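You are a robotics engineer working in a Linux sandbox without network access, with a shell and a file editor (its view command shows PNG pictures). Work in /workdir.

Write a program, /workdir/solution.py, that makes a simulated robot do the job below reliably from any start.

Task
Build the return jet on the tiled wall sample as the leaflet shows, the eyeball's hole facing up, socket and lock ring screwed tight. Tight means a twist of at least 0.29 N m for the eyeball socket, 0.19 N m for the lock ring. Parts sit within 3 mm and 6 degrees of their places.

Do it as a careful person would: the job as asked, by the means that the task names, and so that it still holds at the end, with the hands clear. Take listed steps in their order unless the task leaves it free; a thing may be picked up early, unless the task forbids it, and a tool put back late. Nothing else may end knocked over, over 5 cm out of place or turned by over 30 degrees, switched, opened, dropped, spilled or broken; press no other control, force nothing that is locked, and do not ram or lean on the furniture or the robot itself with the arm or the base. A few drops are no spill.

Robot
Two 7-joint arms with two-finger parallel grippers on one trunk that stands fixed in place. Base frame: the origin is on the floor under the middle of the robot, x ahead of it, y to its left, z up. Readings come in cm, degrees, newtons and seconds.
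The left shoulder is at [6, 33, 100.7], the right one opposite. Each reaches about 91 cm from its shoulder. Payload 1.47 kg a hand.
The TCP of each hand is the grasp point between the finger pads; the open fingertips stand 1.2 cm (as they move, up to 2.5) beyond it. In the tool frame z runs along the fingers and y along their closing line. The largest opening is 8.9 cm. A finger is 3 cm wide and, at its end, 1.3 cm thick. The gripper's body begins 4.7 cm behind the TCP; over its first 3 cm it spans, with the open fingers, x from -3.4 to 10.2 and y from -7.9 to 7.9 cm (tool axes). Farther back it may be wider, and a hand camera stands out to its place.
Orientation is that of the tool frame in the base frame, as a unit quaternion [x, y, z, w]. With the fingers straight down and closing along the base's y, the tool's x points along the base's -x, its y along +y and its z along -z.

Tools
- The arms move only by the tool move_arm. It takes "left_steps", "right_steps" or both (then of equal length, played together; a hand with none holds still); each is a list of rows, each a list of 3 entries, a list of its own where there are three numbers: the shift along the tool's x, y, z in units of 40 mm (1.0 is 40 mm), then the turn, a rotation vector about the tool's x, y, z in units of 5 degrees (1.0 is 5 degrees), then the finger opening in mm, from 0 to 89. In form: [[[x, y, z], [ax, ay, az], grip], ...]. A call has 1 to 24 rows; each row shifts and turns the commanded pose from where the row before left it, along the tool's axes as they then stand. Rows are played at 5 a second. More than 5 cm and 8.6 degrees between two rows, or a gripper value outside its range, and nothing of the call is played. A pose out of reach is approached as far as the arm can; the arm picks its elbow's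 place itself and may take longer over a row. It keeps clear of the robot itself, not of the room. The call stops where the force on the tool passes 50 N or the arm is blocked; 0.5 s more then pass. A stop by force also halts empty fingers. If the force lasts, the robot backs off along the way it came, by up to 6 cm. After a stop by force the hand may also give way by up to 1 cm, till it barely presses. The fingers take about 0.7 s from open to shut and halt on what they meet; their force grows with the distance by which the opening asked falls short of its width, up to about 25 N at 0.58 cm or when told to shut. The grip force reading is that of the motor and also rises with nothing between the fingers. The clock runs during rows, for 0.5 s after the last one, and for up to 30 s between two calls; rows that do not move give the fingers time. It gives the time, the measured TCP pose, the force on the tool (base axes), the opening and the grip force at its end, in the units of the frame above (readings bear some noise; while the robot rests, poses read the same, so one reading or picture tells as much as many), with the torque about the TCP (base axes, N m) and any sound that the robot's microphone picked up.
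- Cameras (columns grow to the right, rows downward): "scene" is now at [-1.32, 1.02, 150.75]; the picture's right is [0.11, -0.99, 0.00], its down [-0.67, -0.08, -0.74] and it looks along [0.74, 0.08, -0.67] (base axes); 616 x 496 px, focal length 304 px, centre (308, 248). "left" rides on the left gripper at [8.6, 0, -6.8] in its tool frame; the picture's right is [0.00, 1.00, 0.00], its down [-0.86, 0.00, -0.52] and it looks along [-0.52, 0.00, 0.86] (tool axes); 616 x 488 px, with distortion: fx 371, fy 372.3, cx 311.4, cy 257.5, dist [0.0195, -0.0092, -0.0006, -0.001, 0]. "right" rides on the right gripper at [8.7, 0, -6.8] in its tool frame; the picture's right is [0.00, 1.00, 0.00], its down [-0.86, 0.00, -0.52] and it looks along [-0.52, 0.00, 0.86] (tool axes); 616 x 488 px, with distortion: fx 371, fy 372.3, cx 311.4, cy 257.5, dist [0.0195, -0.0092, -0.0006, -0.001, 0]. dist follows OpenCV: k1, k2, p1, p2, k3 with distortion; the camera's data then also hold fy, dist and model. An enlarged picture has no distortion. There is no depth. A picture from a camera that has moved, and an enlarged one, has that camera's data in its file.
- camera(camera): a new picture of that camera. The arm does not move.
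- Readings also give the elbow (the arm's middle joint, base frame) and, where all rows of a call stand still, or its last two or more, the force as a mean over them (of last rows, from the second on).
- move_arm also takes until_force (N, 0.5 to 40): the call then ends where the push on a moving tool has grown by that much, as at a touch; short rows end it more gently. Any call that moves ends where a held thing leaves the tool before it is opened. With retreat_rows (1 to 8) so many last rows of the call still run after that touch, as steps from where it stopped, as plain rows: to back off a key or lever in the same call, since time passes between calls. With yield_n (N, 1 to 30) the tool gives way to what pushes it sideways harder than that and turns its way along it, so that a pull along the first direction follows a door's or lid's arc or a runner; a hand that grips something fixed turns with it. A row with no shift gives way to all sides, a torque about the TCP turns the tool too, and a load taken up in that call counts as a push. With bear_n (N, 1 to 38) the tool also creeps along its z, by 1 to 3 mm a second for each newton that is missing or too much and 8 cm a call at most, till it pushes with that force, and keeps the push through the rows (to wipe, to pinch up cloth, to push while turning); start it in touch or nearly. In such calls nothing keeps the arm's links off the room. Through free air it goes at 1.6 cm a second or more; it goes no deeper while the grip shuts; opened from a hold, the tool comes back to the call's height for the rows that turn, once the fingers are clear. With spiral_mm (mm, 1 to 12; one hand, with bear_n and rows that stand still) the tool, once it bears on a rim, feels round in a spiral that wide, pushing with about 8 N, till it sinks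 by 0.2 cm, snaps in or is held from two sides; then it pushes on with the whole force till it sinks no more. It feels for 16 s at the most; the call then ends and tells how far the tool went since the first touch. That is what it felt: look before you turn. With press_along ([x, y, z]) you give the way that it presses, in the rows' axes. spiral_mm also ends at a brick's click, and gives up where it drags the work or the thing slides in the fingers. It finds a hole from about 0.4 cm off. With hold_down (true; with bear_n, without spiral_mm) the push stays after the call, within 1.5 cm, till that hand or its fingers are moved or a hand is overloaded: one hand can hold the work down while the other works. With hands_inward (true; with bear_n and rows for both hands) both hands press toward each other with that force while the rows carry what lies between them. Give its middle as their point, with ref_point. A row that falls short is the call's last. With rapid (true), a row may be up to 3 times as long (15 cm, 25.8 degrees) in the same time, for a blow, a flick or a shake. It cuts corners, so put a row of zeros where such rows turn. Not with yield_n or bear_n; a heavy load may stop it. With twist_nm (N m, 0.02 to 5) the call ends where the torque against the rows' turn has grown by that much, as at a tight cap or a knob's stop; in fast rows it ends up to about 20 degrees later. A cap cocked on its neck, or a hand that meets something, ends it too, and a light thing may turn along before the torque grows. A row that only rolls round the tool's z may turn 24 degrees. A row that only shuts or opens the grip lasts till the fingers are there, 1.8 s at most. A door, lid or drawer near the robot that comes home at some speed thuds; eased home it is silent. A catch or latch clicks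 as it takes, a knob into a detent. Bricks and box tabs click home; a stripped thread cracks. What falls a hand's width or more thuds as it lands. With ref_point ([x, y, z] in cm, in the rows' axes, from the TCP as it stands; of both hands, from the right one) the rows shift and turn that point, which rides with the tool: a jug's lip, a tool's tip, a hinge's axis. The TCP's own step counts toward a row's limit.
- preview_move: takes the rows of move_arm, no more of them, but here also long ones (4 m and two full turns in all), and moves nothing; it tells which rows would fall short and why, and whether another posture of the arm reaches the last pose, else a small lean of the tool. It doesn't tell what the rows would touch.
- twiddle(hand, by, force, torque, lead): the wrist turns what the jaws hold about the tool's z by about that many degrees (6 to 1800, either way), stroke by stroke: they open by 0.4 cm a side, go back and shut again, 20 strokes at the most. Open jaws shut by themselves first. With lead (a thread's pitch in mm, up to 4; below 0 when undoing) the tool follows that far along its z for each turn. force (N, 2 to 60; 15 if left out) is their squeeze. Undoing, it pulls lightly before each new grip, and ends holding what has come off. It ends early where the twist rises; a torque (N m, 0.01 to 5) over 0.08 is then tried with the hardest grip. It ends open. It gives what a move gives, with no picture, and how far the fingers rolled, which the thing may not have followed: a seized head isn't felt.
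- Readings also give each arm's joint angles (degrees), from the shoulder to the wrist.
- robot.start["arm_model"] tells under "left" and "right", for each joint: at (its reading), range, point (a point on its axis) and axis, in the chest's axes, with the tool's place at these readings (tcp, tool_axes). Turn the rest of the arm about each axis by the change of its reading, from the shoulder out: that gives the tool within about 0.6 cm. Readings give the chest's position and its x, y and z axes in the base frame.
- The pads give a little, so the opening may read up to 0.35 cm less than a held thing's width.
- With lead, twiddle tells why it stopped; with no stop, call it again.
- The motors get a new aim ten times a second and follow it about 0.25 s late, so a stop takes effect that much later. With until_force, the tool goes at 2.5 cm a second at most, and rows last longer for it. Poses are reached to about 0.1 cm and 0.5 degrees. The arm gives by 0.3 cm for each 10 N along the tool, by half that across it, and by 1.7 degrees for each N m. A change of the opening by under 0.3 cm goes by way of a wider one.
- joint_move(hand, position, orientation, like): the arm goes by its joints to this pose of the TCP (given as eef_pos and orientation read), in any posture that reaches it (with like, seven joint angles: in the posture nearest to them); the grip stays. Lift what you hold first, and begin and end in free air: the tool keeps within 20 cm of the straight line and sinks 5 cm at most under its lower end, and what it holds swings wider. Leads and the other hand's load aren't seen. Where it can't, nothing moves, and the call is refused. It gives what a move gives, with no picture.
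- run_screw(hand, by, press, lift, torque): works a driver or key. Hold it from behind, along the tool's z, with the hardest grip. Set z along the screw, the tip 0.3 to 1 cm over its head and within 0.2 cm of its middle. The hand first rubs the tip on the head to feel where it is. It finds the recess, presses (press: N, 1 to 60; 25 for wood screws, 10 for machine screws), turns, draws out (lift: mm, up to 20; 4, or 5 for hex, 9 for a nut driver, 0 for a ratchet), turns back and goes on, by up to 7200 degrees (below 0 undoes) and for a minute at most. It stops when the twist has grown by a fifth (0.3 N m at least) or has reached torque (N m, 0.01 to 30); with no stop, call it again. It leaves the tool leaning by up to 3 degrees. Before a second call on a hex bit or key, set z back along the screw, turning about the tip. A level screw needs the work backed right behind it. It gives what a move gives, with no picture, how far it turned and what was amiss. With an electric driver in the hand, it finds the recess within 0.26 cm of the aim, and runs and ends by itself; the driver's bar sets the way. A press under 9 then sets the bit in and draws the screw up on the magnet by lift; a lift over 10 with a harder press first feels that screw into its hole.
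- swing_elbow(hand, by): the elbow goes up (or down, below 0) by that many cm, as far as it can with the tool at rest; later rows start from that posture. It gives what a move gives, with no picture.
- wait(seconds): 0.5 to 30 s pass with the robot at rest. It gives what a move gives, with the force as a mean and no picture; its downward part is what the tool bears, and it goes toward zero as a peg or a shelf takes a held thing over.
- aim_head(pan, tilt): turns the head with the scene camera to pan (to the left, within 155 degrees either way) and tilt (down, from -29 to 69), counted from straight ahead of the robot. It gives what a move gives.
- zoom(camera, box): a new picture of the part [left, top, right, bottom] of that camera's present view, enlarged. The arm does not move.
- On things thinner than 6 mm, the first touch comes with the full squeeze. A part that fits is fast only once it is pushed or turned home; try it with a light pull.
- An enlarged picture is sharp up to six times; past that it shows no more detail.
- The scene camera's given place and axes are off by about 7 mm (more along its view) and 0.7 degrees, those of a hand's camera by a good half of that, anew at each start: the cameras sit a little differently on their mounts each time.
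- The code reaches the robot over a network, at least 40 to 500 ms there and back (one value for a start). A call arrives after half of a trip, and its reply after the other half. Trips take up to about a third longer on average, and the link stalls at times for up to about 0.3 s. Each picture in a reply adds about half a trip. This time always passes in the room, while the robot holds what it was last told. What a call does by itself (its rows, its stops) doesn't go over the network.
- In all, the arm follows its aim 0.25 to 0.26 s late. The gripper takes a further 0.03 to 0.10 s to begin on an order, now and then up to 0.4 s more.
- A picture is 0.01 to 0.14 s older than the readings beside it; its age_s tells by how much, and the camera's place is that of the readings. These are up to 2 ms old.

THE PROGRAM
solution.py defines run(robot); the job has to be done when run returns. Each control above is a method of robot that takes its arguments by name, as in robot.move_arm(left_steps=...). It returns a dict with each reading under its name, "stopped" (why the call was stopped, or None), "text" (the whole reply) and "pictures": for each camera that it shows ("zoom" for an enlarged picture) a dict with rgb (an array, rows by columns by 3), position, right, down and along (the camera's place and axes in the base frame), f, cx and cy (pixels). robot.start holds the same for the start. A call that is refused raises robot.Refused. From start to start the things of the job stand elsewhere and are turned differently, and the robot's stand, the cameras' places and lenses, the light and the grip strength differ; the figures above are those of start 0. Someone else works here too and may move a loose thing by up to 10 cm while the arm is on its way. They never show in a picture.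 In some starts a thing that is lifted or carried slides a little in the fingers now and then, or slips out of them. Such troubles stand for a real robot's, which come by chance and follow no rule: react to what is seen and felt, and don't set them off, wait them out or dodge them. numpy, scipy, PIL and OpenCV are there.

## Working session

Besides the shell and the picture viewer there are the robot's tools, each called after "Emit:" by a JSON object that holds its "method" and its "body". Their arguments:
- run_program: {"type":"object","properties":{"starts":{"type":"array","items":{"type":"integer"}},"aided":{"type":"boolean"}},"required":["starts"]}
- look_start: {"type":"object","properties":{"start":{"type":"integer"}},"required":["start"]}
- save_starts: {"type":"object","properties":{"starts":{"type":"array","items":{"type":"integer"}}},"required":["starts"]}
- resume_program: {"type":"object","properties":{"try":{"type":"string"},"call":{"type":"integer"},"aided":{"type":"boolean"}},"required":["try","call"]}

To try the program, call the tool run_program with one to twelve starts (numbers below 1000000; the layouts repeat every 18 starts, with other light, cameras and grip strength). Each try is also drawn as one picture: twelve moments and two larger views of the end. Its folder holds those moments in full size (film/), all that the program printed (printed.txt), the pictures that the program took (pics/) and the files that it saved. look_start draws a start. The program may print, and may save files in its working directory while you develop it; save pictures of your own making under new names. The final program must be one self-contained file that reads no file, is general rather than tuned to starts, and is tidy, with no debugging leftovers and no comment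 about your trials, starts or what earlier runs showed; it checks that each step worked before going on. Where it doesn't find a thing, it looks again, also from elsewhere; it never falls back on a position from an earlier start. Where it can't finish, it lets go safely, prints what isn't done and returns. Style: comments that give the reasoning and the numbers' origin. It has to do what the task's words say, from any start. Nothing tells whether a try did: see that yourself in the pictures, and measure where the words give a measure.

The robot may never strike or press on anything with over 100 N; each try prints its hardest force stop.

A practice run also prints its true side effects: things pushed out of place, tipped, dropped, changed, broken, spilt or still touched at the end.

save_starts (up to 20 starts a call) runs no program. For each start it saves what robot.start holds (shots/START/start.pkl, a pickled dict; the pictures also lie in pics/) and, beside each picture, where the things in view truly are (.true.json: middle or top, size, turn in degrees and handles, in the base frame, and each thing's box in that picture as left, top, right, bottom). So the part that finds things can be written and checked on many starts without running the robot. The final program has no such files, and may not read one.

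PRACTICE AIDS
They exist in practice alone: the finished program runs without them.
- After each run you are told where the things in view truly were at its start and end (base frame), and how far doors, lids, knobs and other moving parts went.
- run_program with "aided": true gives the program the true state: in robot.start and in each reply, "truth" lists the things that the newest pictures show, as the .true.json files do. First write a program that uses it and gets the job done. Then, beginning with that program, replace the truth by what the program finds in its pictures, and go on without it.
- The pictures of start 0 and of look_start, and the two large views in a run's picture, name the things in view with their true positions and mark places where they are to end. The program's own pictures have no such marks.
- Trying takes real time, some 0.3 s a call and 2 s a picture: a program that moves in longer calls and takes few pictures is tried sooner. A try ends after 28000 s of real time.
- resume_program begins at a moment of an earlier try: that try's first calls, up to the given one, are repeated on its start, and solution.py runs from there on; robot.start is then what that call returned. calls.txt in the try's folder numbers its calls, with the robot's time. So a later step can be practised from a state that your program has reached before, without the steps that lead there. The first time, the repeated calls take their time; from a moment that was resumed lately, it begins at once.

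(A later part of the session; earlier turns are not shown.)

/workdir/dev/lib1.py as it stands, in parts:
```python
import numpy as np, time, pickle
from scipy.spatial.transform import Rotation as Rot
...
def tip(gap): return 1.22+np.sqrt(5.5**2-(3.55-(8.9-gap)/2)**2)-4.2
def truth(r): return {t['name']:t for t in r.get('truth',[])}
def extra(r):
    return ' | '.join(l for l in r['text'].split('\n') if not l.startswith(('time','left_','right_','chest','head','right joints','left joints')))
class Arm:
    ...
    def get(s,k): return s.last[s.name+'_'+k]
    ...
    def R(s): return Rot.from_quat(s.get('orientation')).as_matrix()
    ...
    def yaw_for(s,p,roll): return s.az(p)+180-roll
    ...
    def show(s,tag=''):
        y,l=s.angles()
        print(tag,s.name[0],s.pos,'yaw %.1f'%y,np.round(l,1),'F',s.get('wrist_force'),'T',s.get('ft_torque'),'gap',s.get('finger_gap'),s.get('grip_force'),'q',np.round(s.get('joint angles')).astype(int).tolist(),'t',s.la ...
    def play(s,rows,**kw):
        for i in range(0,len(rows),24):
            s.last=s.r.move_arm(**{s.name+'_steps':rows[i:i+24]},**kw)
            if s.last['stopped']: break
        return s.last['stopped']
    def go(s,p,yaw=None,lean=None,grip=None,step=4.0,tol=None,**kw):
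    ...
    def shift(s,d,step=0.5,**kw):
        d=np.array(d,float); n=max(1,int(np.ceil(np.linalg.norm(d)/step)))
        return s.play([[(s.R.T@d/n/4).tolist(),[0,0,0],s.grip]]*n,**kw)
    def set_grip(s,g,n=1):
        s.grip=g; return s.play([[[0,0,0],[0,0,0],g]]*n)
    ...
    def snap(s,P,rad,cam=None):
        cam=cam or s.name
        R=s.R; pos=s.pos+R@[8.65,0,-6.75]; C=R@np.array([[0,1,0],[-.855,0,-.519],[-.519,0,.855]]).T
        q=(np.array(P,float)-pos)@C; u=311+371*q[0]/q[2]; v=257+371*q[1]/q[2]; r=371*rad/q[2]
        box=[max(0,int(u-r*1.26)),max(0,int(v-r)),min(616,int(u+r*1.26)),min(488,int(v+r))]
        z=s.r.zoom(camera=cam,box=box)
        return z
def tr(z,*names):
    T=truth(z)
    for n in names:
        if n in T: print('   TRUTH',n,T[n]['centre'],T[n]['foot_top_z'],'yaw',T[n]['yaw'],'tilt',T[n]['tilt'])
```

View /workdir/tmp/a.png

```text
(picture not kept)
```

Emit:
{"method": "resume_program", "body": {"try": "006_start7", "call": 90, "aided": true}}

```text
start 7: the program ran to its end; ended at 226 s after 42 calls; force stops 0; side effects: jet face is still touched; jet socket is still touched; picture: runs/007_start7/film.png
truly, at the start (base frame, cm): rubber gasket middle [58.6, 20.0, 75.9], turned -114.0 degrees; face ring middle [71.1, 24.8, 74.5], turned -86.0 degrees; jet eyeball middle [73.0, -15.7, 75.4], turned -84.0 degrees; eyeball socket middle [57.8, -22.1, 76.2], turned -103.0 degrees; lock ring middle [74.2, -24.5, 75.1], turned -125.0 degrees; gasket rest middle [58.6, 20.0, 74.8], turned -114.0 degrees; tiled wall sample middle [65.5, 0.0, 76.5], turned -90.0 degrees
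truly, at the end (base frame, cm): rubber gasket middle [65.3, -0.1, 78.5], turned -115.0 degrees; face ring middle [65.4, -0.1, 79.3], turned -88.0 degrees; jet eyeball middle [73.0, -15.7, 75.4], turned -84.0 degrees; eyeball socket middle [65.4, -0.1, 79.8], turned -176.0 degrees; lock ring middle [74.2, -24.5, 75.1], turned -125.0 degrees; tiled wall sample middle [65.4, -0.1, 76.5], turned -90.0 degrees; gasket rest middle [58.6, 20.0, 74.8], turned -114.0 degrees; leaflet middle [101.5, 5.1, 87.3], turned -77.0 degrees
65, 72] t 196.1 
turn r [65.47  0.   82.01] yaw 107.8 [ 0.1 -0.1] F [3.7, 4.9, 3.5] T [-0.27, 0.86, 0.24] gap 5.61 27.3 q [43, 54, -24, 64, 21, 66, 91] t 197.7 
turn r [65.46  0.   82.01] yaw 106.0 [ 0.1 -0.1] F [-0.5, 0.8, 0.5] T [0.23, -0.66, -0.03] gap 5.61 27.7 q [43, 54, -24, 64, 21, 66, 93] t 198.8 stopped in row 2 (right hand): the torque grew by the amount asked; the commanded pose is now the measured one
   TRUTH eyeball socket [65.5, 0.0, 79.8] [77.6, 82.0] yaw -151.0 tilt 0
creep r [ 6.545e+01 -2.000e-02  8.201e+01] yaw 104.0 [ 0. -0.] F [-2.6, 0.0, 2.7] T [-0.17, 0.74, 0.06] gap 5.61 27.1 q [43, 54, -24, 64, 22, 66, 95] t 201.6 
creep r [ 6.543e+01 -4.000e-02  8.201e+01] yaw 101.9 [ 0. -0.] F [-4.5, -0.2, 3.7] T [-0.16, -0.03, 0.03] gap 5.61 27.8 q [43, 54, -25, 64, 22, 66, 97] t 203.7 
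creep r [ 6.543e+01 -4.000e-02  8.201e+01] yaw 100.0 [-0.   0.2] F [1.5, -0.8, 0.6] T [-0.13, 0.75, 0.04] gap 5.61 27.8 q [44, 54, -25, 64, 22, 66, 99] t 205.8 
creep r [ 6.543e+01 -3.000e-02  8.202e+01] yaw 97.9 [-0.3  0.2] F [-2.2, -3.4, -0.1] T [0.18, -0.32, -0.04] gap 5.61 27.8 q [44, 55, -26, 63, 22, 67, 101] t 207.9 
creep r [ 6.543e+01 -3.000e-02  8.202e+01] yaw 96.0 [-0.2  0.2] F [-3.1, -3.0, 1.4] T [-0.09, 0.01, -0.06] gap 5.61 27.8 q [44, 55, -26, 63, 23, 67, 103] t 210.0 
creep r [ 6.543e+01 -3.000e-02  8.202e+01] yaw 94.1 [-0.3  0.2] F [-3.8, -4.1, 1.6] T [0.04, -0.18, 0.01] gap 5.61 27.2 q [44, 55, -26, 63, 23, 67, 104] t 212.1 
creep r [ 6.544e+01 -3.000e-02  8.202e+01] yaw 91.9 [-0.2  0.2] F [-1.5, -0.4, 1.7] T [-0.18, 0.19, 0.0] gap 5.61 27.4 q [44, 55, -26, 63, 23, 67, 106] t 214.3 
creep r [ 6.543e+01 -3.000e-02  8.202e+01] yaw 90.0 [-0.1  0.1] F [3.3, 0.0, -0.1] T [0.19, -0.3, -0.06] gap 5.61 27.0 q [44, 55, -27, 64, 24, 67, 108] t 216.5 
creep r [ 6.543e+01 -4.000e-02  8.202e+01] yaw 88.2 [0.  0.2] F [-1.0, -0.6, 3.0] T [-0.09, 0.57, 0.04] gap 5.61 28.1 q [44, 55, -27, 64, 24, 67, 110] t 218.6 
creep r [ 6.543e+01 -4.000e-02  8.201e+01] yaw 86.2 [0.  0.2] F [-4.9, -1.3, 2.4] T [-0.18, -0.62, 0.0] gap 5.61 27.6 q [45, 55, -27, 64, 24, 67, 112] t 220.7 
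creep r [ 6.543e+01 -4.000e-02  8.201e+01] yaw 83.8 [-0.1  0.1] F [-0.7, -2.6, 0.1] T [-0.14, 0.17, 0.05] gap 5.61 26.9 q [45, 55, -28, 64, 24, 67, 114] t 222.8 
creep r [ 6.543e+01 -3.000e-02  8.201e+01] yaw 82.0 [-0.2  0.1] F [-3.1, -3.7, 0.3] T [-0.07, 0.06, 0.14] gap 5.61 28.0 q [45, 55, -28, 63, 24, 67, 116] t 224.9 
   TRUTH eyeball socket [65.4, -0.1, 79.8] [77.6, 82.0] yaw -176.0 tilt 0
```

```bash
cd /workdir; d=$(ls -d runs/* | tail -1); echo $d; cat $d/printed.txt | cut -c1-330 | head -32; tail -3 $d/calls.txt
```

```text
runs/007_start7
back r [65.42  0.13 82.31] yaw 337.2 [ 0.2 -0.3] F [0.2, 0.5, 0.1] T [-0.05, 0.01, -0.01] gap 7.02 0.0 q [24, 52, 9, 65, -8, 64, -124] t 158.5 
grip r [6.544e+01 2.000e-02 8.263e+01] yaw 336.9 [-0.2  0.2] F [-0.4, 0.4, -0.2] T [0.02, 0.0, -0.02] gap 5.62 27.4 q [24, 52, 9, 63, -8, 66, -124] t 161.4 
turn r [6.547e+01 4.000e-02 8.261e+01] yaw 291.8 [0.1 0.3] F [-1.4, -0.5, 3.7] T [-0.02, 0.07, 0.01] gap 5.62 27.2 q [28, 52, 1, 63, -1, 65, -82] t 162.9 
turn r [6.553e+01 3.000e-02 8.255e+01] yaw 246.7 [-0.2  0.4] F [0.4, 1.4, 3.0] T [0.02, 0.13, 0.02] gap 5.62 27.7 q [32, 52, -6, 63, 5, 66, -40] t 164.4 
turn r [6.555e+01 1.000e-02 8.251e+01] yaw 201.6 [0.  0.5] F [-2.1, -1.8, 3.6] T [0.16, 0.09, 0.08] gap 5.62 28.1 q [36, 53, -13, 63, 12, 66, 2] t 166.0 
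turn r [ 6.554e+01 -5.000e-02  8.249e+01] yaw 156.9 [0.  0.1] F [-1.9, -1.2, 2.1] T [0.2, -0.02, 0.03] gap 5.62 27.8 q [41, 53, -20, 63, 18, 66, 44] t 167.5 
turn r [ 6.552e+01 -7.000e-02  8.246e+01] yaw 111.9 [ 0. -0.] F [-1.3, -0.6, 3.2] T [-0.02, 0.04, 0.04] gap 5.62 27.4 q [44, 54, -27, 63, 24, 67, 86] t 169.0 
turn r [ 6.549e+01 -6.000e-02  8.244e+01] yaw 66.6 [-0.2  0.1] F [-1.8, 0.0, 2.3] T [0.01, 0.06, 0.04] gap 5.62 27.1 q [48, 56, -34, 62, 30, 69, 129] t 170.5 
back r [6.553e+01 3.000e-02 8.230e+01] yaw 359.5 [-0.1  0.2] F [-0.7, 0.7, -0.5] T [0.03, 0.01, 0.01] gap 7.05 0.0 q [19, 53, 17, 63, -15, 66, -144] t 175.3 
grip r [ 6.551e+01 -1.000e-02  8.218e+01] yaw 359.8 [-0.1 -0.3] F [0.4, 0.4, -0.4] T [-0.01, 0.01, 0.05] gap 5.64 27.5 q [19, 53, 17, 64, -15, 65, -144] t 179.5 
turn r [ 6.550e+01 -3.000e-02  8.217e+01] yaw 338.7 [-0.3 -0.3] F [-2.5, -0.4, 4.2] T [-0.09, 0.04, 0.02] gap 5.64 27.8 q [21, 52, 14, 64, -12, 65, -124] t 181.0 
turn r [ 6.550e+01 -5.000e-02  8.215e+01] yaw 317.7 [-0.2 -0.2] F [-1.5, -0.7, 3.8] T [-0.04, 0.1, 0.03] gap 5.64 27.4 q [23, 52, 10, 64, -9, 64, -104] t 182.5 
turn r [ 6.549e+01 -6.000e-02  8.214e+01] yaw 296.8 [-0.2 -0. ] F [-1.9, -1.5, 5.7] T [-0.05, 0.34, 0.06] gap 5.64 27.6 q [25, 52, 7, 64, -6, 64, -85] t 184.0 
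turn r [ 6.548e+01 -7.000e-02  8.212e+01] yaw 275.5 [-0.2 -0. ] F [-1.2, -2.0, 3.6] T [0.02, 0.02, 0.02] gap 5.64 27.8 q [27, 52, 3, 64, -3, 64, -65] t 185.5 
turn r [ 6.545e+01 -7.000e-02  8.211e+01] yaw 254.7 [-0.1 -0.1] F [-0.8, -1.2, 4.0] T [0.07, 0.12, 0.01] gap 5.64 28.3 q [29, 52, 0, 64, 0, 64, -46] t 186.9 
turn r [ 6.543e+01 -6.000e-02  8.210e+01] yaw 233.6 [ 0.1 -0.1] F [-0.6, -0.6, 4.3] T [0.0, -0.02, 0.03] gap 5.64 27.8 q [31, 51, -4, 65, 3, 64, -26] t 188.5 
turn r [ 6.544e+01 -4.000e-02  8.209e+01] yaw 212.9 [ 0. -0.] F [-1.6, -1.4, 3.4] T [-0.03, 0.0, 0.07] gap 5.64 28.2 q [33, 52, -7, 65, 6, 64, -7] t 190.0 
turn r [ 6.543e+01 -2.000e-02  8.207e+01] yaw 191.6 [ 0. -0.] F [-4.5, -1.5, 5.9] T [0.01, -0.04, 0.06] gap 5.64 27.0 q [35, 52, -11, 64, 9, 64, 13] t 191.5 
turn r [65.43  0.   82.06] yaw 170.6 [-0.  -0.1] F [-4.2, -0.6, 3.9] T [-0.02, -0.04, 0.02] gap 5.64 28.1 q [37, 52, -14, 64, 12, 65, 33] t 193.1 
turn r [65.44  0.   82.06] yaw 149.6 [ 0. -0.] F [-4.2, -1.0, 3.3] T [0.47, -0.41, 0.01] gap 5.64 27.7 q [39, 53, -18, 64, 15, 65, 52] t 194.6 
turn r [6.545e+01 1.000e-02 8.203e+01] yaw 128.6 [-0.  -0.1] F [1.1, 3.5, 3.2] T [-0.32, 0.54, 0.02] gap 5.61 27.7 q [41, 53, -21, 64, 18, 65, 72] t 196.1 
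turn r [65.47  0.   82.01] yaw 107.8 [ 0.1 -0.1] F [3.7, 4.9, 3.5] T [-0.27, 0.86, 0.24] gap 5.61 27.3 q [43, 54, -24, 64, 21, 66, 91] t 197.7 
turn r [65.46  0.   82.01] yaw 106.0 [ 0.1 -0.1] F [-0.5, 0.8, 0.5] T [0.23, -0.66, -0.03] gap 5.61 27.7 q [43, 54, -24, 64, 21, 66, 93] t 198.8 stopped in row 2 (right hand): the torque grew by the amount asked; the commanded pose is now the measured one
   TRUTH eyeball socket [65.5, 0.0, 79.8] [77.6, 82.0] yaw -151.0 tilt 0
creep r [ 6.545e+01 -2.000e-02  8.201e+01] yaw 104.0 [ 0. -0.] F [-2.6, 0.0, 2.7] T [-0.17, 0.74, 0.06] gap 5.61 27.1 q [43, 54, -24, 64, 22, 66, 95] t 201.6 
creep r [ 6.543e+01 -4.000e-02  8.201e+01] yaw 101.9 [ 0. -0.] F [-4.5, -0.2, 3.7] T [-0.16, -0.03, 0.03] gap 5.61 27.8 q [43, 54, -25, 64, 22, 66, 97] t 203.7 
creep r [ 6.543e+01 -4.000e-02  8.201e+01] yaw 100.0 [-0.   0.2] F [1.5, -0.8, 0.6] T [-0.13, 0.75, 0.04] gap 5.61 27.8 q [44, 54, -25, 64, 22, 66, 99] t 205.8 
creep r [ 6.543e+01 -3.000e-02  8.202e+01] yaw 97.9 [-0.3  0.2] F [-2.2, -3.4, -0.1] T [0.18, -0.32, -0.04] gap 5.61 27.8 q [44, 55, -26, 63, 22, 67, 101] t 207.9 
creep r [ 6.543e+01 -3.000e-02  8.202e+01] yaw 96.0 [-0.2  0.2] F [-3.1, -3.0, 1.4] T [-0.09, 0.01, -0.06] gap 5.61 27.8 q [44, 55, -26, 63, 23, 67, 103] t 210.0 
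creep r [ 6.543e+01 -3.000e-02  8.202e+01] yaw 94.1 [-0.3  0.2] F [-3.8, -4.1, 1.6] T [0.04, -0.18, 0.01] gap 5.61 27.2 q [44, 55, -26, 63, 23, 67, 104] t 212.1 
creep r [ 6.544e+01 -3.000e-02  8.202e+01] yaw 91.9 [-0.2  0.2] F [-1.5, -0.4, 1.7] T [-0.18, 0.19, 0.0] gap 5.61 27.4 q [44, 55, -26, 63, 23, 67, 106] t 214.3 
creep r [ 6.543e+01 -3.000e-02  8.202e+01] yaw 90.0 [-0.1  0.1] F [3.3, 0.0, -0.1] T [0.19, -0.3, -0.06] gap 5.61 27.0 q [44, 55, -27, 64, 24, 67, 108] t 216.5 
130 222.8 s move_arm
131 224.9 s move_arm
132 225.4 s zoom
```

```bash
cd /workdir; sed -i "s/^import numpy as np, time, pickle/import numpy as np, time, pickle\nnp.set_printoptions(suppress=True)/" dev/lib1.py
python3 - <<'EOF'
s=open('/workdir/dev/lib1.py').read()
s=s.replace("""'q',np.round(s.get('joint angles')).astype(int).tolist(),'t',s.last['time'],extra(s.last)[:230])""","""'q3,7',round(s.get('joint angles')[2]),round(s.get('joint angles')[6]),extra(s.last).replace('the commanded pose','cp').replace('the force on the tool changed by as much as was asked','force')[:200])""")
open('/workdir/dev/lib1.py','w').write(s)
EOF
cat > dev/e4.py <<'EOF'
def run(robot):
    L=Arm(robot,'left'); R=Arm(robot,'right'); F=np.array([65.5,0,79]); n='eyeball socket'
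    R.grip=0
    done=False; up=0.15
    for s in range(4):
        p=R.pos; R.shift([0,0,0.15]); R.set_grip(64); 
        R.go([65.5,0,p[2]+up],R.yaw_for(F,-150),tol=0.06); up=0; R.show('back'); R.set_grip(0); R.show('grip')
        for i in range(5):
            st=R.play([[[0,0,0.25*15/360/4],[0,0,3],0]]*4,twist_nm=0.12); R.show('turn')
            if st: done=True; break
        if done: break
    tr(R.snap(F,5.5),n,'tiled wall sample')
    for i in range(25):
        R.play([[[0,0,0],[0,0,0.3],0]]*2+[[[0,0,0],[0,0,0],0]]*5); R.show('creep')
        if R.get('ft_torque')[2]>1.2: break
    tr(R.snap(F,5.5),n,'tiled wall sample')
EOF
cat dev/lib1.py dev/e4.py > solution.py
```

```text
(no output)
```

Emit:
{"method": "resume_program", "body": {"try": "006_start7", "call": 90, "aided": true}}

```text
start 7: the program ran to its end; ended at 288 s after 62 calls; force stops 0; side effects: jet socket is still touched; picture: runs/008_start7/film.png
truly, at the start (base frame, cm): rubber gasket middle [58.6, 20.0, 75.9], turned -114.0 degrees; face ring middle [71.1, 24.8, 74.5], turned -86.0 degrees; jet eyeball middle [73.0, -15.7, 75.4], turned -84.0 degrees; eyeball socket middle [57.8, -22.1, 76.2], turned -103.0 degrees; lock ring middle [74.2, -24.5, 75.1], turned -125.0 degrees; gasket rest middle [58.6, 20.0, 74.8], turned -114.0 degrees; tiled wall sample middle [65.5, 0.0, 76.5], turned -90.0 degrees
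truly, at the end (base frame, cm): rubber gasket middle [65.4, 0.0, 78.5], turned -115.0 degrees; face ring middle [65.5, 0.0, 79.2], turned -90.0 degrees; eyeball socket middle [65.5, 0.0, 79.6], turned -122.0 degrees; lock ring middle [74.2, -24.5, 75.1], turned -125.0 degrees; tiled wall sample middle [65.5, 0.0, 76.5], turned -90.0 degrees; gasket rest middle [58.6, 20.0, 74.8], turned -114.0 degrees; leaflet middle [101.5, 5.1, 87.3], turned -77.0 degrees
 q3,7 -33 92 
creep r [65.45  0.13 82.25] yaw 101.3 [-0.1 -0.2] F [3.4, 1.3, -0.7] T [-0.08, 0.3, 0.0] gap 5.62 26.4 q3,7 -33 95 
creep r [65.45  0.16 82.25] yaw 99.0 [-0.1 -0.2] F [3.1, 2.3, 0.3] T [-0.03, 0.46, 0.28] gap 5.62 26.2 q3,7 -34 97 
creep r [65.48  0.12 82.23] yaw 95.8 [-0.2 -0.1] F [0.9, 1.5, 0.1] T [0.09, -0.46, 0.21] gap 5.62 25.5 q3,7 -34 100 
creep r [65.48  0.12 82.21] yaw 93.1 [-0.2 -0.1] F [1.0, 0.1, 1.3] T [-0.01, 0.55, 0.49] gap 5.62 26.0 q3,7 -34 103 
creep r [65.48  0.12 82.21] yaw 90.1 [-0.2 -0.1] F [2.7, 2.2, -0.1] T [0.1, 0.39, 0.45] gap 5.64 26.9 q3,7 -35 106 
creep r [65.49  0.05 82.25] yaw 86.9 [-0.2 -0.1] F [-3.3, -1.3, 0.0] T [-0.07, -0.36, 0.46] gap 5.69 27.3 q3,7 -35 108 
creep r [65.49  0.12 82.24] yaw 83.9 [-0.2 -0.1] F [-0.8, 0.4, -0.3] T [-0.08, -0.45, 0.26] gap 5.69 27.9 q3,7 -36 112 
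creep r [65.5   0.16 82.23] yaw 80.8 [-0.1 -0.2] F [4.6, 0.6, -0.3] T [0.07, 0.35, 0.26] gap 5.69 28.1 q3,7 -36 114 
creep r [65.5   0.13 82.24] yaw 77.3 [-0.  -0.2] F [6.5, 1.5, 0.6] T [0.11, -0.16, 0.06] gap 5.69 27.6 q3,7 -36 118 
creep r [65.5   0.11 82.23] yaw 74.5 [-0.2 -0.5] F [4.1, 0.3, 2.3] T [0.05, 0.33, 0.05] gap 5.64 26.7 q3,7 -37 120 
creep r [65.5   0.08 82.21] yaw 71.4 [-0.3 -0.2] F [4.4, 1.3, 0.0] T [0.16, 0.48, 0.1] gap 5.58 26.0 q3,7 -37 123 
creep r [65.5   0.08 82.2 ] yaw 68.9 [-0.2 -0.3] F [4.2, 0.1, -0.5] T [-0.1, -0.5, 0.19] gap 5.58 25.9 q3,7 -38 126 
creep r [65.51  0.11 82.2 ] yaw 66.2 [-0.3 -0.4] F [2.7, 0.7, 0.2] T [0.02, 0.01, 0.71] gap 5.61 26.7 q3,7 -38 128 
creep r [65.53  0.11 82.2 ] yaw 63.1 [-0.4 -0.2] F [3.4, -0.8, 0.4] T [0.07, 0.15, 0.6] gap 5.71 27.3 q3,7 -38 131 
creep r [65.5   0.08 82.2 ] yaw 59.9 [-0.4 -0.4] F [5.8, 0.2, 0.0] T [0.02, 0.07, 0.21] gap 5.71 27.7 q3,7 -39 134 
creep r [65.47  0.01 82.21] yaw 56.8 [-0.5 -0.4] F [3.5, -1.4, -0.6] T [0.17, 0.28, 0.32] gap 5.71 27.1 q3,7 -39 137 
creep r [65.5   0.06 82.26] yaw 53.5 [-0.3 -0.2] F [5.6, -0.9, -0.1] T [0.2, 0.31, 0.16] gap 5.71 27.2 q3,7 -40 140 
creep r [65.47  0.03 82.27] yaw 50.4 [-0.3 -0.4] F [4.3, -1.5, 0.9] T [0.21, 0.33, 0.06] gap 5.64 26.3 q3,7 -40 143 
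creep r [65.46  0.01 82.29] yaw 47.5 [-0.5 -0.1] F [4.8, -2.4, -0.2] T [0.11, 0.2, 0.18] gap 5.59 25.9 q3,7 -40 146 
creep r [65.44  0.01 82.29] yaw 45.4 [-0.5 -0.2] F [2.9, -1.9, 1.4] T [0.24, 0.22, 0.52] gap 5.59 25.5 q3,7 -41 148 
   TRUTH eyeball socket [65.5, 0.0, 79.6] [77.4, 81.8] yaw -122.0 tilt 0
   TRUTH tiled wall sample [65.5, 0.0, 76.5] [74.0, 79.0] yaw -90.0 tilt 0
```

```bash
cd /workdir; d=$(ls -d runs/* | tail -1); echo $d; cat $d/printed.txt | cut -c1-330 | head -24; tail -3 $d/calls.txt
```

```text
runs/008_start7
back r [65.48 -0.02 82.77] yaw 358.9 [ 0.3 -0.3] F [0.3, 0.8, 0.0] T [-0.02, 0.02, -0.04] gap 6.36 0.0 q3,7 13 -145 
grip r [65.49 -0.01 82.76] yaw 358.9 [ 0.3 -0.3] F [-0.1, 0.2, 1.1] T [0.0, -0.01, 0.01] gap 5.65 27.5 q3,7 13 -145 
turn r [65.48 -0.03 82.72] yaw 299.0 [ 0.2 -0.3] F [0.0, 0.1, 0.3] T [0.01, -0.01, 0.01] gap 5.65 28.2 q3,7 3 -89 
turn r [65.45 -0.02 82.68] yaw 239.2 [-0.2 -0.4] F [-0.9, -0.2, 0.0] T [-0.07, -0.01, -0.02] gap 5.65 27.4 q3,7 -9 -34 
turn r [65.44 -0.01 82.64] yaw 179.1 [-0.1 -0.2] F [0.7, -0.3, 0.9] T [-0.35, 0.04, -0.02] gap 5.65 27.6 q3,7 -19 22 
turn r [65.47 -0.01 82.62] yaw 119.3 [ 0.  -0.2] F [0.9, 0.6, 1.7] T [-0.03, 0.07, -0.03] gap 5.65 27.7 q3,7 -30 78 
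turn r [65.49 -0.01 82.58] yaw 58.9 [ 0.1 -0.1] F [-0.4, 0.2, 2.7] T [0.0, 0.0, -0.01] gap 5.65 27.6 q3,7 -38 135 
back r [65.54  0.02 82.59] yaw 358.9 [-0.2  0.2] F [0.4, 0.7, 0.0] T [0.01, 0.01, 0.03] gap 6.37 0.0 q3,7 12 -145 
grip r [65.55 -0.01 82.61] yaw 358.9 [-0.2  0.3] F [-1.8, -3.5, 0.0] T [0.01, -0.03, 0.01] gap 5.64 27.5 q3,7 12 -145 
turn r [65.52 -0.04 82.58] yaw 298.9 [0.  0.3] F [-2.7, -2.8, 0.7] T [0.02, 0.03, 0.04] gap 5.64 27.5 q3,7 3 -89 
turn r [65.48 -0.04 82.55] yaw 239.1 [-0.3  0.2] F [-3.3, -3.1, 3.0] T [-0.08, 0.06, 0.02] gap 5.64 27.8 q3,7 -10 -34 
turn r [65.44 -0.02 82.52] yaw 179.0 [0.1 0.2] F [-5.1, -2.9, 4.2] T [0.05, 0.12, 0.07] gap 5.64 28.3 q3,7 -19 22 
turn r [65.47  0.   82.47] yaw 119.0 [0.  0.3] F [-2.1, -2.3, 2.4] T [-0.29, 0.29, 0.07] gap 5.64 27.9 q3,7 -30 78 
turn r [65.49  0.01 82.43] yaw 58.8 [-0.2  0.3] F [-0.1, -2.5, 0.2] T [0.0, -0.01, -0.04] gap 5.64 27.2 q3,7 -38 136 
back r [65.6   0.07 82.4 ] yaw 359.2 [-0.3 -0.2] F [-0.1, -0.3, 0.6] T [0.02, 0.02, 0.0] gap 6.36 0.0 q3,7 12 -145 
grip r [65.59  0.02 82.43] yaw 359.0 [-0.3 -0.3] F [0.5, -2.2, 1.7] T [0.15, -0.01, 0.0] gap 5.7 28.0 q3,7 12 -145 
turn r [65.54 -0.07 82.39] yaw 299.2 [-0.5  0.1] F [-3.5, -5.5, 2.5] T [0.09, -0.27, 0.04] gap 5.7 27.7 q3,7 2 -89 
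turn r [65.45 -0.09 82.34] yaw 239.1 [-0.5  0.4] F [-2.3, -5.9, 2.0] T [0.14, 0.39, 0.07] gap 5.7 27.9 q3,7 -10 -34 
turn r [65.39 -0.01 82.26] yaw 179.3 [-0.1  0. ] F [-2.5, -3.1, 1.1] T [0.15, 0.04, 0.0] gap 5.7 28.0 q3,7 -19 22 
turn r [65.43  0.1  82.25] yaw 119.2 [-0.3 -0.1] F [0.1, -1.8, 0.3] T [0.22, -0.47, -0.06] gap 5.7 27.7 q3,7 -31 78 stopped in row 4 (right hand): the torque grew by the amount asked; cp is now the measured one
   TRUTH eyeball socket [65.5, 0.0, 79.6] [77.4, 81.8] yaw -105.0 tilt 0
   TRUTH tiled wall sample [65.5, 0.0, 76.5] [74.0, 79.0] yaw -90.0 tilt 0
creep r [65.43  0.11 82.22] yaw 116.2 [-0.2 -0.1] F [-0.4, 0.4, 1.6] T [-0.23, 0.43, 0.06] gap 5.7 27.6 q3,7 -31 81 
creep r [65.43  0.11 82.2 ] yaw 113.5 [-0.2 -0.1] F [3.4, -0.2, -0.1] T [0.0, 0.08, 0.19] gap 5.7 27.1 q3,7 -32 83 
150 285.0 s move_arm
151 287.4 s move_arm
152 287.8 s zoom
```

```bash
cd /workdir; cat > dev/e4.py <<'EOF'
def run(robot):
    L=Arm(robot,'left'); R=Arm(robot,'right'); F=np.array([65.5,0,79]); n='eyeball socket'
    R.grip=0
    p=R.pos; R.shift([0,0,0.15]); R.set_grip(64); 
    R.go([65.5,0,p[2]+0.1],R.yaw_for(F,-60),tol=0.06); R.show('back')
    for i in range(4):
        R.last=robot.twiddle(hand='right',by=360,force=12,torque=0.45,lead=2.5); R.show('tw'); print(extra(R.last), R.last['time'], [k for k in R.last if not k.startswith(('left_','right_'))])
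        tr(R.snap(F,5.5),n,'tiled wall sample')
EOF
cat dev/lib1.py dev/e4.py > solution.py
```

```text
(no output)
```

Emit:
{"method": "resume_program", "body": {"try": "006_start7", "call": 90, "aided": true}}

```text
start 7: the program ran to its end; ended at 252 s after 15 calls; force stops 0; side effects: none; picture: runs/009_start7/film.png
truly, at the start (base frame, cm): rubber gasket middle [58.6, 20.0, 75.9], turned -114.0 degrees; face ring middle [71.1, 24.8, 74.5], turned -86.0 degrees; jet eyeball middle [73.0, -15.7, 75.4], turned -84.0 degrees; eyeball socket middle [57.8, -22.1, 76.2], turned -103.0 degrees; lock ring middle [74.2, -24.5, 75.1], turned -125.0 degrees; gasket rest middle [58.6, 20.0, 74.8], turned -114.0 degrees; tiled wall sample middle [65.5, 0.0, 76.5], turned -90.0 degrees
truly, at the end (base frame, cm): rubber gasket middle [65.4, -0.1, 78.5], turned -114.0 degrees; face ring middle [65.5, -0.1, 79.2], turned -87.0 degrees; jet eyeball middle [73.0, -15.7, 75.4], turned -84.0 degrees; eyeball socket middle [65.5, -0.1, 79.6], turned -123.0 degrees; lock ring middle [74.2, -24.5, 75.1], turned -125.0 degrees; tiled wall sample middle [65.5, -0.1, 76.5], turned -90.0 degrees; gasket rest middle [58.6, 20.0, 74.8], turned -114.0 degrees; leaflet middle [101.5, 5.1, 87.3], turned -77.0 degrees
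back r [65.42  0.   82.72] yaw 269.4 [0.1 0.4] F [0.6, -0.1, -0.3] T [0.0, 0.01, 0.04] gap 6.36 0.1 q3,7 -4 -62 
tw r [65.34  0.04 82.56] yaw 88.9 [ 0.2 -0. ] F [-0.4, -0.2, 0.3] T [0.01, 0.03, -0.04] gap 7.04 0.1 q3,7 -24 110 fingers rolled: 360.0 | strokes: 3
fingers rolled: 360.0 | strokes: 3 186.6 ['stopped', 'text', 'time', 'chest position', 'chest axes', 'head pan, tilt', 'fingers rolled', 'strokes', 'truth', 'pictures']
   TRUTH eyeball socket [65.5, 0.0, 79.9] [77.7, 82.1] yaw 13.0 tilt 0
   TRUTH tiled wall sample [65.5, 0.0, 76.5] [74.0, 79.0] yaw -90.0 tilt 0
tw r [65.46  0.02 82.43] yaw 89.0 [ 0.4 -0.4] F [-0.3, 0.2, 0.2] T [-0.01, 0.01, -0.01] gap 7.04 0.2 q3,7 -19 112 fingers rolled: 360.0 | strokes: 3
fingers rolled: 360.0 | strokes: 3 214.6 ['stopped', 'text', 'time', 'chest position', 'chest axes', 'head pan, tilt', 'fingers rolled', 'strokes', 'truth', 'pictures']
   TRUTH eyeball socket [65.5, 0.0, 79.7] [77.5, 81.9] yaw 13.0 tilt 0
   TRUTH tiled wall sample [65.5, 0.0, 76.5] [74.0, 79.0] yaw -90.0 tilt 0
tw r [65.51 -0.06 82.3 ] yaw 192.2 [ 0.4 -0.3] F [0.5, -0.3, 0.3] T [-0.02, -0.02, -0.03] gap 7.02 0.1 q3,7 2 17 fingers rolled: 129.0 | strokes: 3 | stopped: the twist at the wrist rose to the torque asked for
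fingers rolled: 129.0 | strokes: 3 | stopped: the twist at the wrist rose to the torque asked for 238.1 ['stopped', 'text', 'time', 'chest position', 'chest axes', 'head pan, tilt', 'fingers rolled', 'strokes', 'truth', 'pictures']
   TRUTH eyeball socket [65.5, 0.0, 79.6] [77.4, 81.8] yaw -123.0 tilt 0
   TRUTH tiled wall sample [65.5, 0.0, 76.5] [74.0, 79.0] yaw -90.0 tilt 0
tw r [65.47 -0.06 82.35] yaw 180.3 [ 0.2 -0.6] F [0.2, -0.1, -0.6] T [0.02, 0.01, 0.01] gap 7.14 0.1 q3,7 -1 28 fingers rolled: 1.0 | strokes: 2 | stopped: the twist at the wrist rose to the torque asked for
fingers rolled: 1.0 | strokes: 2 | stopped: the twist at the wrist rose to the torque asked for 251.0 ['stopped', 'text', 'time', 'chest position', 'chest axes', 'head pan, tilt', 'fingers rolled', 'strokes', 'truth', 'pictures']
   TRUTH eyeball socket [65.5, -0.1, 79.6] [77.4, 81.8] yaw -123.0 tilt 0
   TRUTH tiled wall sample [65.5, -0.1, 76.5] [74.0, 79.0] yaw -90.0 tilt 0
```

```bash
cd /workdir; d=$(ls -d runs/* | tail -1); echo $d; cat $d/calls.txt | tail -14
```

```text
runs/009_start7
92 156.1 s move_arm
93 161.8 s move_arm
94 163.8 s move_arm
95 164.9 s move_arm
96 166.0 s move_arm
97 167.1 s move_arm
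98 186.6 s twiddle
99 187.0 s zoom
100 214.6 s twiddle
101 215.0 s zoom
102 238.1 s twiddle
103 238.5 s zoom
104 251.0 s twiddle
105 251.5 s zoom
```

```bash
cd /workdir; cat > dev/e4.py <<'EOF'
def run(robot):
    L=Arm(robot,'left'); R=Arm(robot,'right'); F=np.array([65.5,0,79]); n='eyeball socket'
    for tq in (0.08,0.15,0.2,0.3,0.3,0.4,0.5,0.6,0.8,1.0,1.3,2.0):
        R.last=robot.twiddle(hand='right',by=200 if tq<0.1 else 90,force=12,torque=tq,lead=2.5); print(tq,R.pos,extra(R.last))
        T=truth(R.snap(F,5.5)); print('    ',[(k,T[k]['centre'],T[k]['yaw']) for k in (n,'tiled wall sample')])
EOF
cat dev/lib1.py dev/e4.py > solution.py
```

```text
(no output)
```

Emit:
{"method": "resume_program", "body": {"try": "009_start7", "call": 100, "aided": true}}

```text
start 7: the program ran to its end; ended at 406 s after 24 calls; force stops 0; side effects: none; picture: runs/010_start7/film.png
truly, at the start (base frame, cm): rubber gasket middle [58.6, 20.0, 75.9], turned -114.0 degrees; face ring middle [71.1, 24.8, 74.5], turned -86.0 degrees; jet eyeball middle [73.0, -15.7, 75.4], turned -84.0 degrees; eyeball socket middle [57.8, -22.1, 76.2], turned -103.0 degrees; lock ring middle [74.2, -24.5, 75.1], turned -125.0 degrees; gasket rest middle [58.6, 20.0, 74.8], turned -114.0 degrees; tiled wall sample middle [65.5, 0.0, 76.5], turned -90.0 degrees
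truly, at the end (base frame, cm): rubber gasket middle [65.3, -0.1, 78.5], turned -117.0 degrees; face ring middle [65.4, -0.1, 79.2], turned -91.0 degrees; jet eyeball middle [73.0, -15.7, 75.4], turned -84.0 degrees; eyeball socket middle [65.4, 0.0, 79.6], turned -127.0 degrees; lock ring middle [74.2, -24.5, 75.1], turned -125.0 degrees; tiled wall sample middle [65.4, 0.0, 76.5], turned -93.0 degrees; gasket rest middle [58.6, 20.0, 74.8], turned -114.0 degrees; leaflet middle [101.5, 5.1, 87.3], turned -77.0 degrees
0.08 [65.49 -0.02 82.42] fingers rolled: 102.0 | strokes: 3 | stopped: the twist at the wrist rose to the torque asked for
     [('eyeball socket', [65.5, 0.0, 79.6], -117.0), ('tiled wall sample', [65.5, 0.0, 76.5], -90.0)]
0.15 [65.5  -0.02 82.44] fingers rolled: 0.0 | strokes: 2 | stopped: the twist at the wrist rose to the torque asked for
     [('eyeball socket', [65.5, 0.0, 79.6], -120.0), ('tiled wall sample', [65.5, 0.0, 76.5], -90.0)]
0.2 [65.49 -0.01 82.46] fingers rolled: 0.0 | strokes: 2 | stopped: the twist at the wrist rose to the torque asked for
     [('eyeball socket', [65.5, 0.0, 79.6], -121.0), ('tiled wall sample', [65.5, 0.0, 76.5], -90.0)]
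0.3 [65.51 -0.   82.48] fingers rolled: 0.0 | strokes: 2 | stopped: the twist at the wrist rose to the torque asked for
     [('eyeball socket', [65.5, 0.0, 79.6], -121.0), ('tiled wall sample', [65.5, 0.0, 76.5], -90.0)]
0.3 [65.53 -0.01 82.5 ] fingers rolled: 1.0 | strokes: 2 | stopped: the twist at the wrist rose to the torque asked for
     [('eyeball socket', [65.5, 0.0, 79.6], -121.0), ('tiled wall sample', [65.5, 0.0, 76.5], -90.0)]
0.4 [65.52 -0.02 82.52] fingers rolled: 1.0 | strokes: 2 | stopped: the twist at the wrist rose to the torque asked for
     [('eyeball socket', [65.5, 0.0, 79.6], -121.0), ('tiled wall sample', [65.5, 0.0, 76.5], -90.0)]
0.5 [65.52 -0.01 82.54] fingers rolled: 1.0 | strokes: 2 | stopped: the twist at the wrist rose to the torque asked for
     [('eyeball socket', [65.5, 0.0, 79.6], -121.0), ('tiled wall sample', [65.5, 0.0, 76.5], -90.0)]
0.6 [65.47 -0.13 82.54] fingers rolled: 90.0 | strokes: 3
     [('eyeball socket', [65.5, 0.0, 79.6], -122.0), ('tiled wall sample', [65.5, 0.0, 76.5], -90.0)]
0.8 [65.46 -0.05 82.6 ] fingers rolled: 90.0 | strokes: 3
     [('eyeball socket', [65.4, 0.0, 79.6], -123.0), ('tiled wall sample', [65.4, 0.0, 76.5], -90.0)]
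1.0 [65.59  0.01 82.63] fingers rolled: 90.0 | strokes: 2
     [('eyeball socket', [65.5, 0.0, 79.6], -124.0), ('tiled wall sample', [65.5, 0.0, 76.5], -91.0)]
1.3 [65.46 -0.05 82.71] fingers rolled: 90.0 | strokes: 2
     [('eyeball socket', [65.5, 0.0, 79.6], -125.0), ('tiled wall sample', [65.5, 0.0, 76.5], -91.0)]
2.0 [65.57 -0.05 82.85] fingers rolled: 90.0 | strokes: 2
     [('eyeball socket', [65.4, 0.0, 79.6], -127.0), ('tiled wall sample', [65.4, 0.0, 76.5], -93.0)]
```

```bash
cd /workdir; cat > dev/e5.py <<'EOF'
def run(robot):
    L=Arm(robot,'left'); R=Arm(robot,'right'); F=np.array([65.5,0,79]); T=truth(robot.start)
    R.grip=75
    for i in range(4):
        R.last=robot.wait(seconds=3); R.show('wait')
    R.go([65.5,0,90],R.yaw_for(F,0),grip=89); R.snap([65.5,0,80.5],5.5)
    n='jet eyeball'; c=np.array([73.0,-15.7,75.45]); yaw=R.yaw_for(c,-80)
    R.go([c[0],c[1],87],yaw,grip=60); R.show('above')
    R.go([c[0],c[1],81],yaw,tol=0.07); 
    R.go([c[0],c[1],75.1+tip(3.8)],yaw,step=0.5,until_force=4); R.show('down'); R.snap(c,3)
    R.set_grip(0); R.show('grip')
    R.go([c[0],c[1],87],yaw); tr(R.snap(R.pos-[0,0,2],3),n)
    yaw=R.yaw_for(F,-60)
    R.go([65.5,0,87],yaw,tol=0.07); tr(R.snap(R.pos-[0,0,2],3),n)
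    R.go([65.5,0,85.5],yaw,tol=0.07); R.show('over')
    R.shift([0,0,-3],step=0.2,until_force=3); R.show('touch'); tr(R.snap([65.5,0,81.5],4),n)
    R.set_grip(50); R.go([65.5,0,89],yaw,grip=70); tr(R.snap([65.5,0,81.5],4),n)
    n='lock ring'; c=np.array([74.2,-24.5,75.1]); yaw=R.yaw_for(c,-80)
    R.go([c[0],c[1],88],yaw,grip=80); R.show('above')
    R.go([c[0],c[1],80],yaw,tol=0.07); 
    R.go([c[0],c[1],74.35+tip(5.8)],yaw,step=0.5,until_force=4); R.show('down'); R.snap(c,4)
    R.set_grip(0); R.show('grip')
    R.go([c[0],c[1],88],yaw); tr(R.snap(R.pos-[0,0,2],4),n)
    yaw=R.yaw_for(F,-150)
    R.go([65.5,0,88],yaw,tol=0.07); tr(R.snap(R.pos-[0,0,2],4),n)
    L.go([65.5,16,86],L.yaw_for([65.5,16],-110),[-50,0]); L.snap(R.pos-[0,0,1.5],4); L.snap([65.5,0,81],5); L.go([58,25,92],L.yaw_for([58,25],0))
    R.go([65.5,0,86.5],yaw,tol=0.07); R.show('over')
    R.shift([0,0,-4],step=0.2,until_force=4); R.show('touch'); tr(R.snap([65.5,0,81.5],4),n,'jet eyeball')
    for i in range(3):
        R.play([[[0,0,0],[0,0,3],0]]*6,bear_n=4,twist_nm=0.15); R.show('turn')
    tr(R.snap([65.5,0,81.5],4),n,'jet eyeball')
    for tq in (0.08,0.08,0.08,0.08,0.15,0.2,0.3,0.4):
        R.last=robot.twiddle(hand='right',by=270,force=12,torque=tq,lead=2.0); print(tq,R.pos,extra(R.last))
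        tr(R.snap([65.5,0,81.5],4),n,'jet eyeball','eyeball socket')
EOF
cat dev/lib1.py dev/e5.py > solution.py
```

```text
(no output)
```

Emit:
{"method": "resume_program", "body": {"try": "009_start7", "call": 102, "aided": true}}

```text
start 7: the program ran to its end; ended at 465 s after 72 calls; force stops 0; side effects: none; picture: runs/011_start7/film.png
truly, at the start (base frame, cm): rubber gasket middle [58.6, 20.0, 75.9], turned -114.0 degrees; face ring middle [71.1, 24.8, 74.5], turned -86.0 degrees; jet eyeball middle [73.0, -15.7, 75.4], turned -84.0 degrees; eyeball socket middle [57.8, -22.1, 76.2], turned -103.0 degrees; lock ring middle [74.2, -24.5, 75.1], turned -125.0 degrees; gasket rest middle [58.6, 20.0, 74.8], turned -114.0 degrees; tiled wall sample middle [65.5, 0.0, 76.5], turned -90.0 degrees
truly, at the end (base frame, cm): rubber gasket middle [65.4, -0.1, 78.5], turned -114.0 degrees; face ring middle [65.5, -0.1, 79.2], turned -87.0 degrees; jet eyeball middle [65.5, -0.1, 82.0], turned -90.0 degrees; eyeball socket middle [65.5, -0.1, 79.6], turned -124.0 degrees; lock ring middle [65.5, -0.1, 82.0], turned 146.0 degrees; tiled wall sample middle [65.5, -0.1, 76.5], turned -90.0 degrees; gasket rest middle [58.6, 20.0, 74.8], turned -114.0 degrees; leaflet middle [101.5, 5.1, 87.3], turned -77.0 degrees
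270.0 | strokes: 3
   TRUTH lock ring [65.5, -0.1, 82.2] [81.1, 83.4] yaw 146.0 tilt 0
   TRUTH jet eyeball [65.5, -0.1, 82.0] [80.3, 83.6] yaw -90.0 tilt 6
   TRUTH eyeball socket [65.5, -0.1, 79.6] [77.4, 81.8] yaw -124.0 tilt 0
0.08 [65.46 -0.01 83.38] fingers rolled: 270.0 | strokes: 3
   TRUTH lock ring [65.5, -0.1, 82.1] [81.0, 83.2] yaw -124.0 tilt 0
   TRUTH jet eyeball [65.5, -0.1, 82.0] [80.3, 83.6] yaw -90.0 tilt 6
   TRUTH eyeball socket [65.5, -0.1, 79.6] [77.4, 81.8] yaw -124.0 tilt 0
0.08 [65.51 -0.06 83.38] fingers rolled: 53.0 | strokes: 3 | stopped: the twist at the wrist rose to the torque asked for
   TRUTH lock ring [65.5, -0.1, 82.0] [80.9, 83.2] yaw 163.0 tilt 0
   TRUTH jet eyeball [65.5, -0.1, 82.0] [80.3, 83.6] yaw -90.0 tilt 6
   TRUTH eyeball socket [65.5, -0.1, 79.6] [77.4, 81.8] yaw -124.0 tilt 0
0.08 [65.52 -0.05 83.41] fingers rolled: 0.0 | strokes: 2 | stopped: the twist at the wrist rose to the torque asked for
   TRUTH lock ring [65.5, -0.1, 82.0] [80.9, 83.2] yaw 161.0 tilt 0
   TRUTH jet eyeball [65.5, -0.1, 82.0] [80.3, 83.6] yaw -90.0 tilt 6
   TRUTH eyeball socket [65.5, -0.1, 79.6] [77.4, 81.8] yaw -124.0 tilt 0
0.15 [65.53 -0.06 83.43] fingers rolled: 1.0 | strokes: 2 | stopped: the twist at the wrist rose to the torque asked for
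   TRUTH lock ring [65.5, -0.1, 82.0] [80.9, 83.2] yaw 160.0 tilt 0
   TRUTH jet eyeball [65.5, -0.1, 82.0] [80.3, 83.6] yaw -90.0 tilt 6
   TRUTH eyeball socket [65.5, -0.1, 79.6] [77.4, 81.8] yaw -124.0 tilt 0
0.2 [65.54 -0.07 83.46] fingers rolled: 2.0 | strokes: 2 | stopped: the twist at the wrist rose to the torque asked for
   TRUTH lock ring [65.5, -0.1, 82.0] [80.9, 83.2] yaw 157.0 tilt 0
   TRUTH jet eyeball [65.5, -0.1, 82.0] [80.3, 83.6] yaw -90.0 tilt 6
   TRUTH eyeball socket [65.5, -0.1, 79.6] [77.4, 81.8] yaw -124.0 tilt 0
0.3 [65.53 -0.05 83.51] fingers rolled: 2.0 | strokes: 2 | stopped: the twist at the wrist rose to the torque asked for
   TRUTH lock ring [65.5, -0.1, 82.0] [80.9, 83.2] yaw 150.0 tilt 0
   TRUTH jet eyeball [65.5, -0.1, 82.0] [80.3, 83.6] yaw -90.0 tilt 6
   TRUTH eyeball socket [65.5, -0.1, 79.6] [77.4, 81.8] yaw -124.0 tilt 0
0.4 [65.55 -0.06 83.53] fingers rolled: 1.0 | strokes: 2 | stopped: the twist at the wrist rose to the torque asked for
   TRUTH lock ring [65.5, -0.1, 82.0] [80.9, 83.2] yaw 146.0 tilt 0
   TRUTH jet eyeball [65.5, -0.1, 82.0] [80.3, 83.6] yaw -90.0 tilt 6
   TRUTH eyeball socket [65.5, -0.1, 79.6] [77.4, 81.8] yaw -124.0 tilt 0
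```

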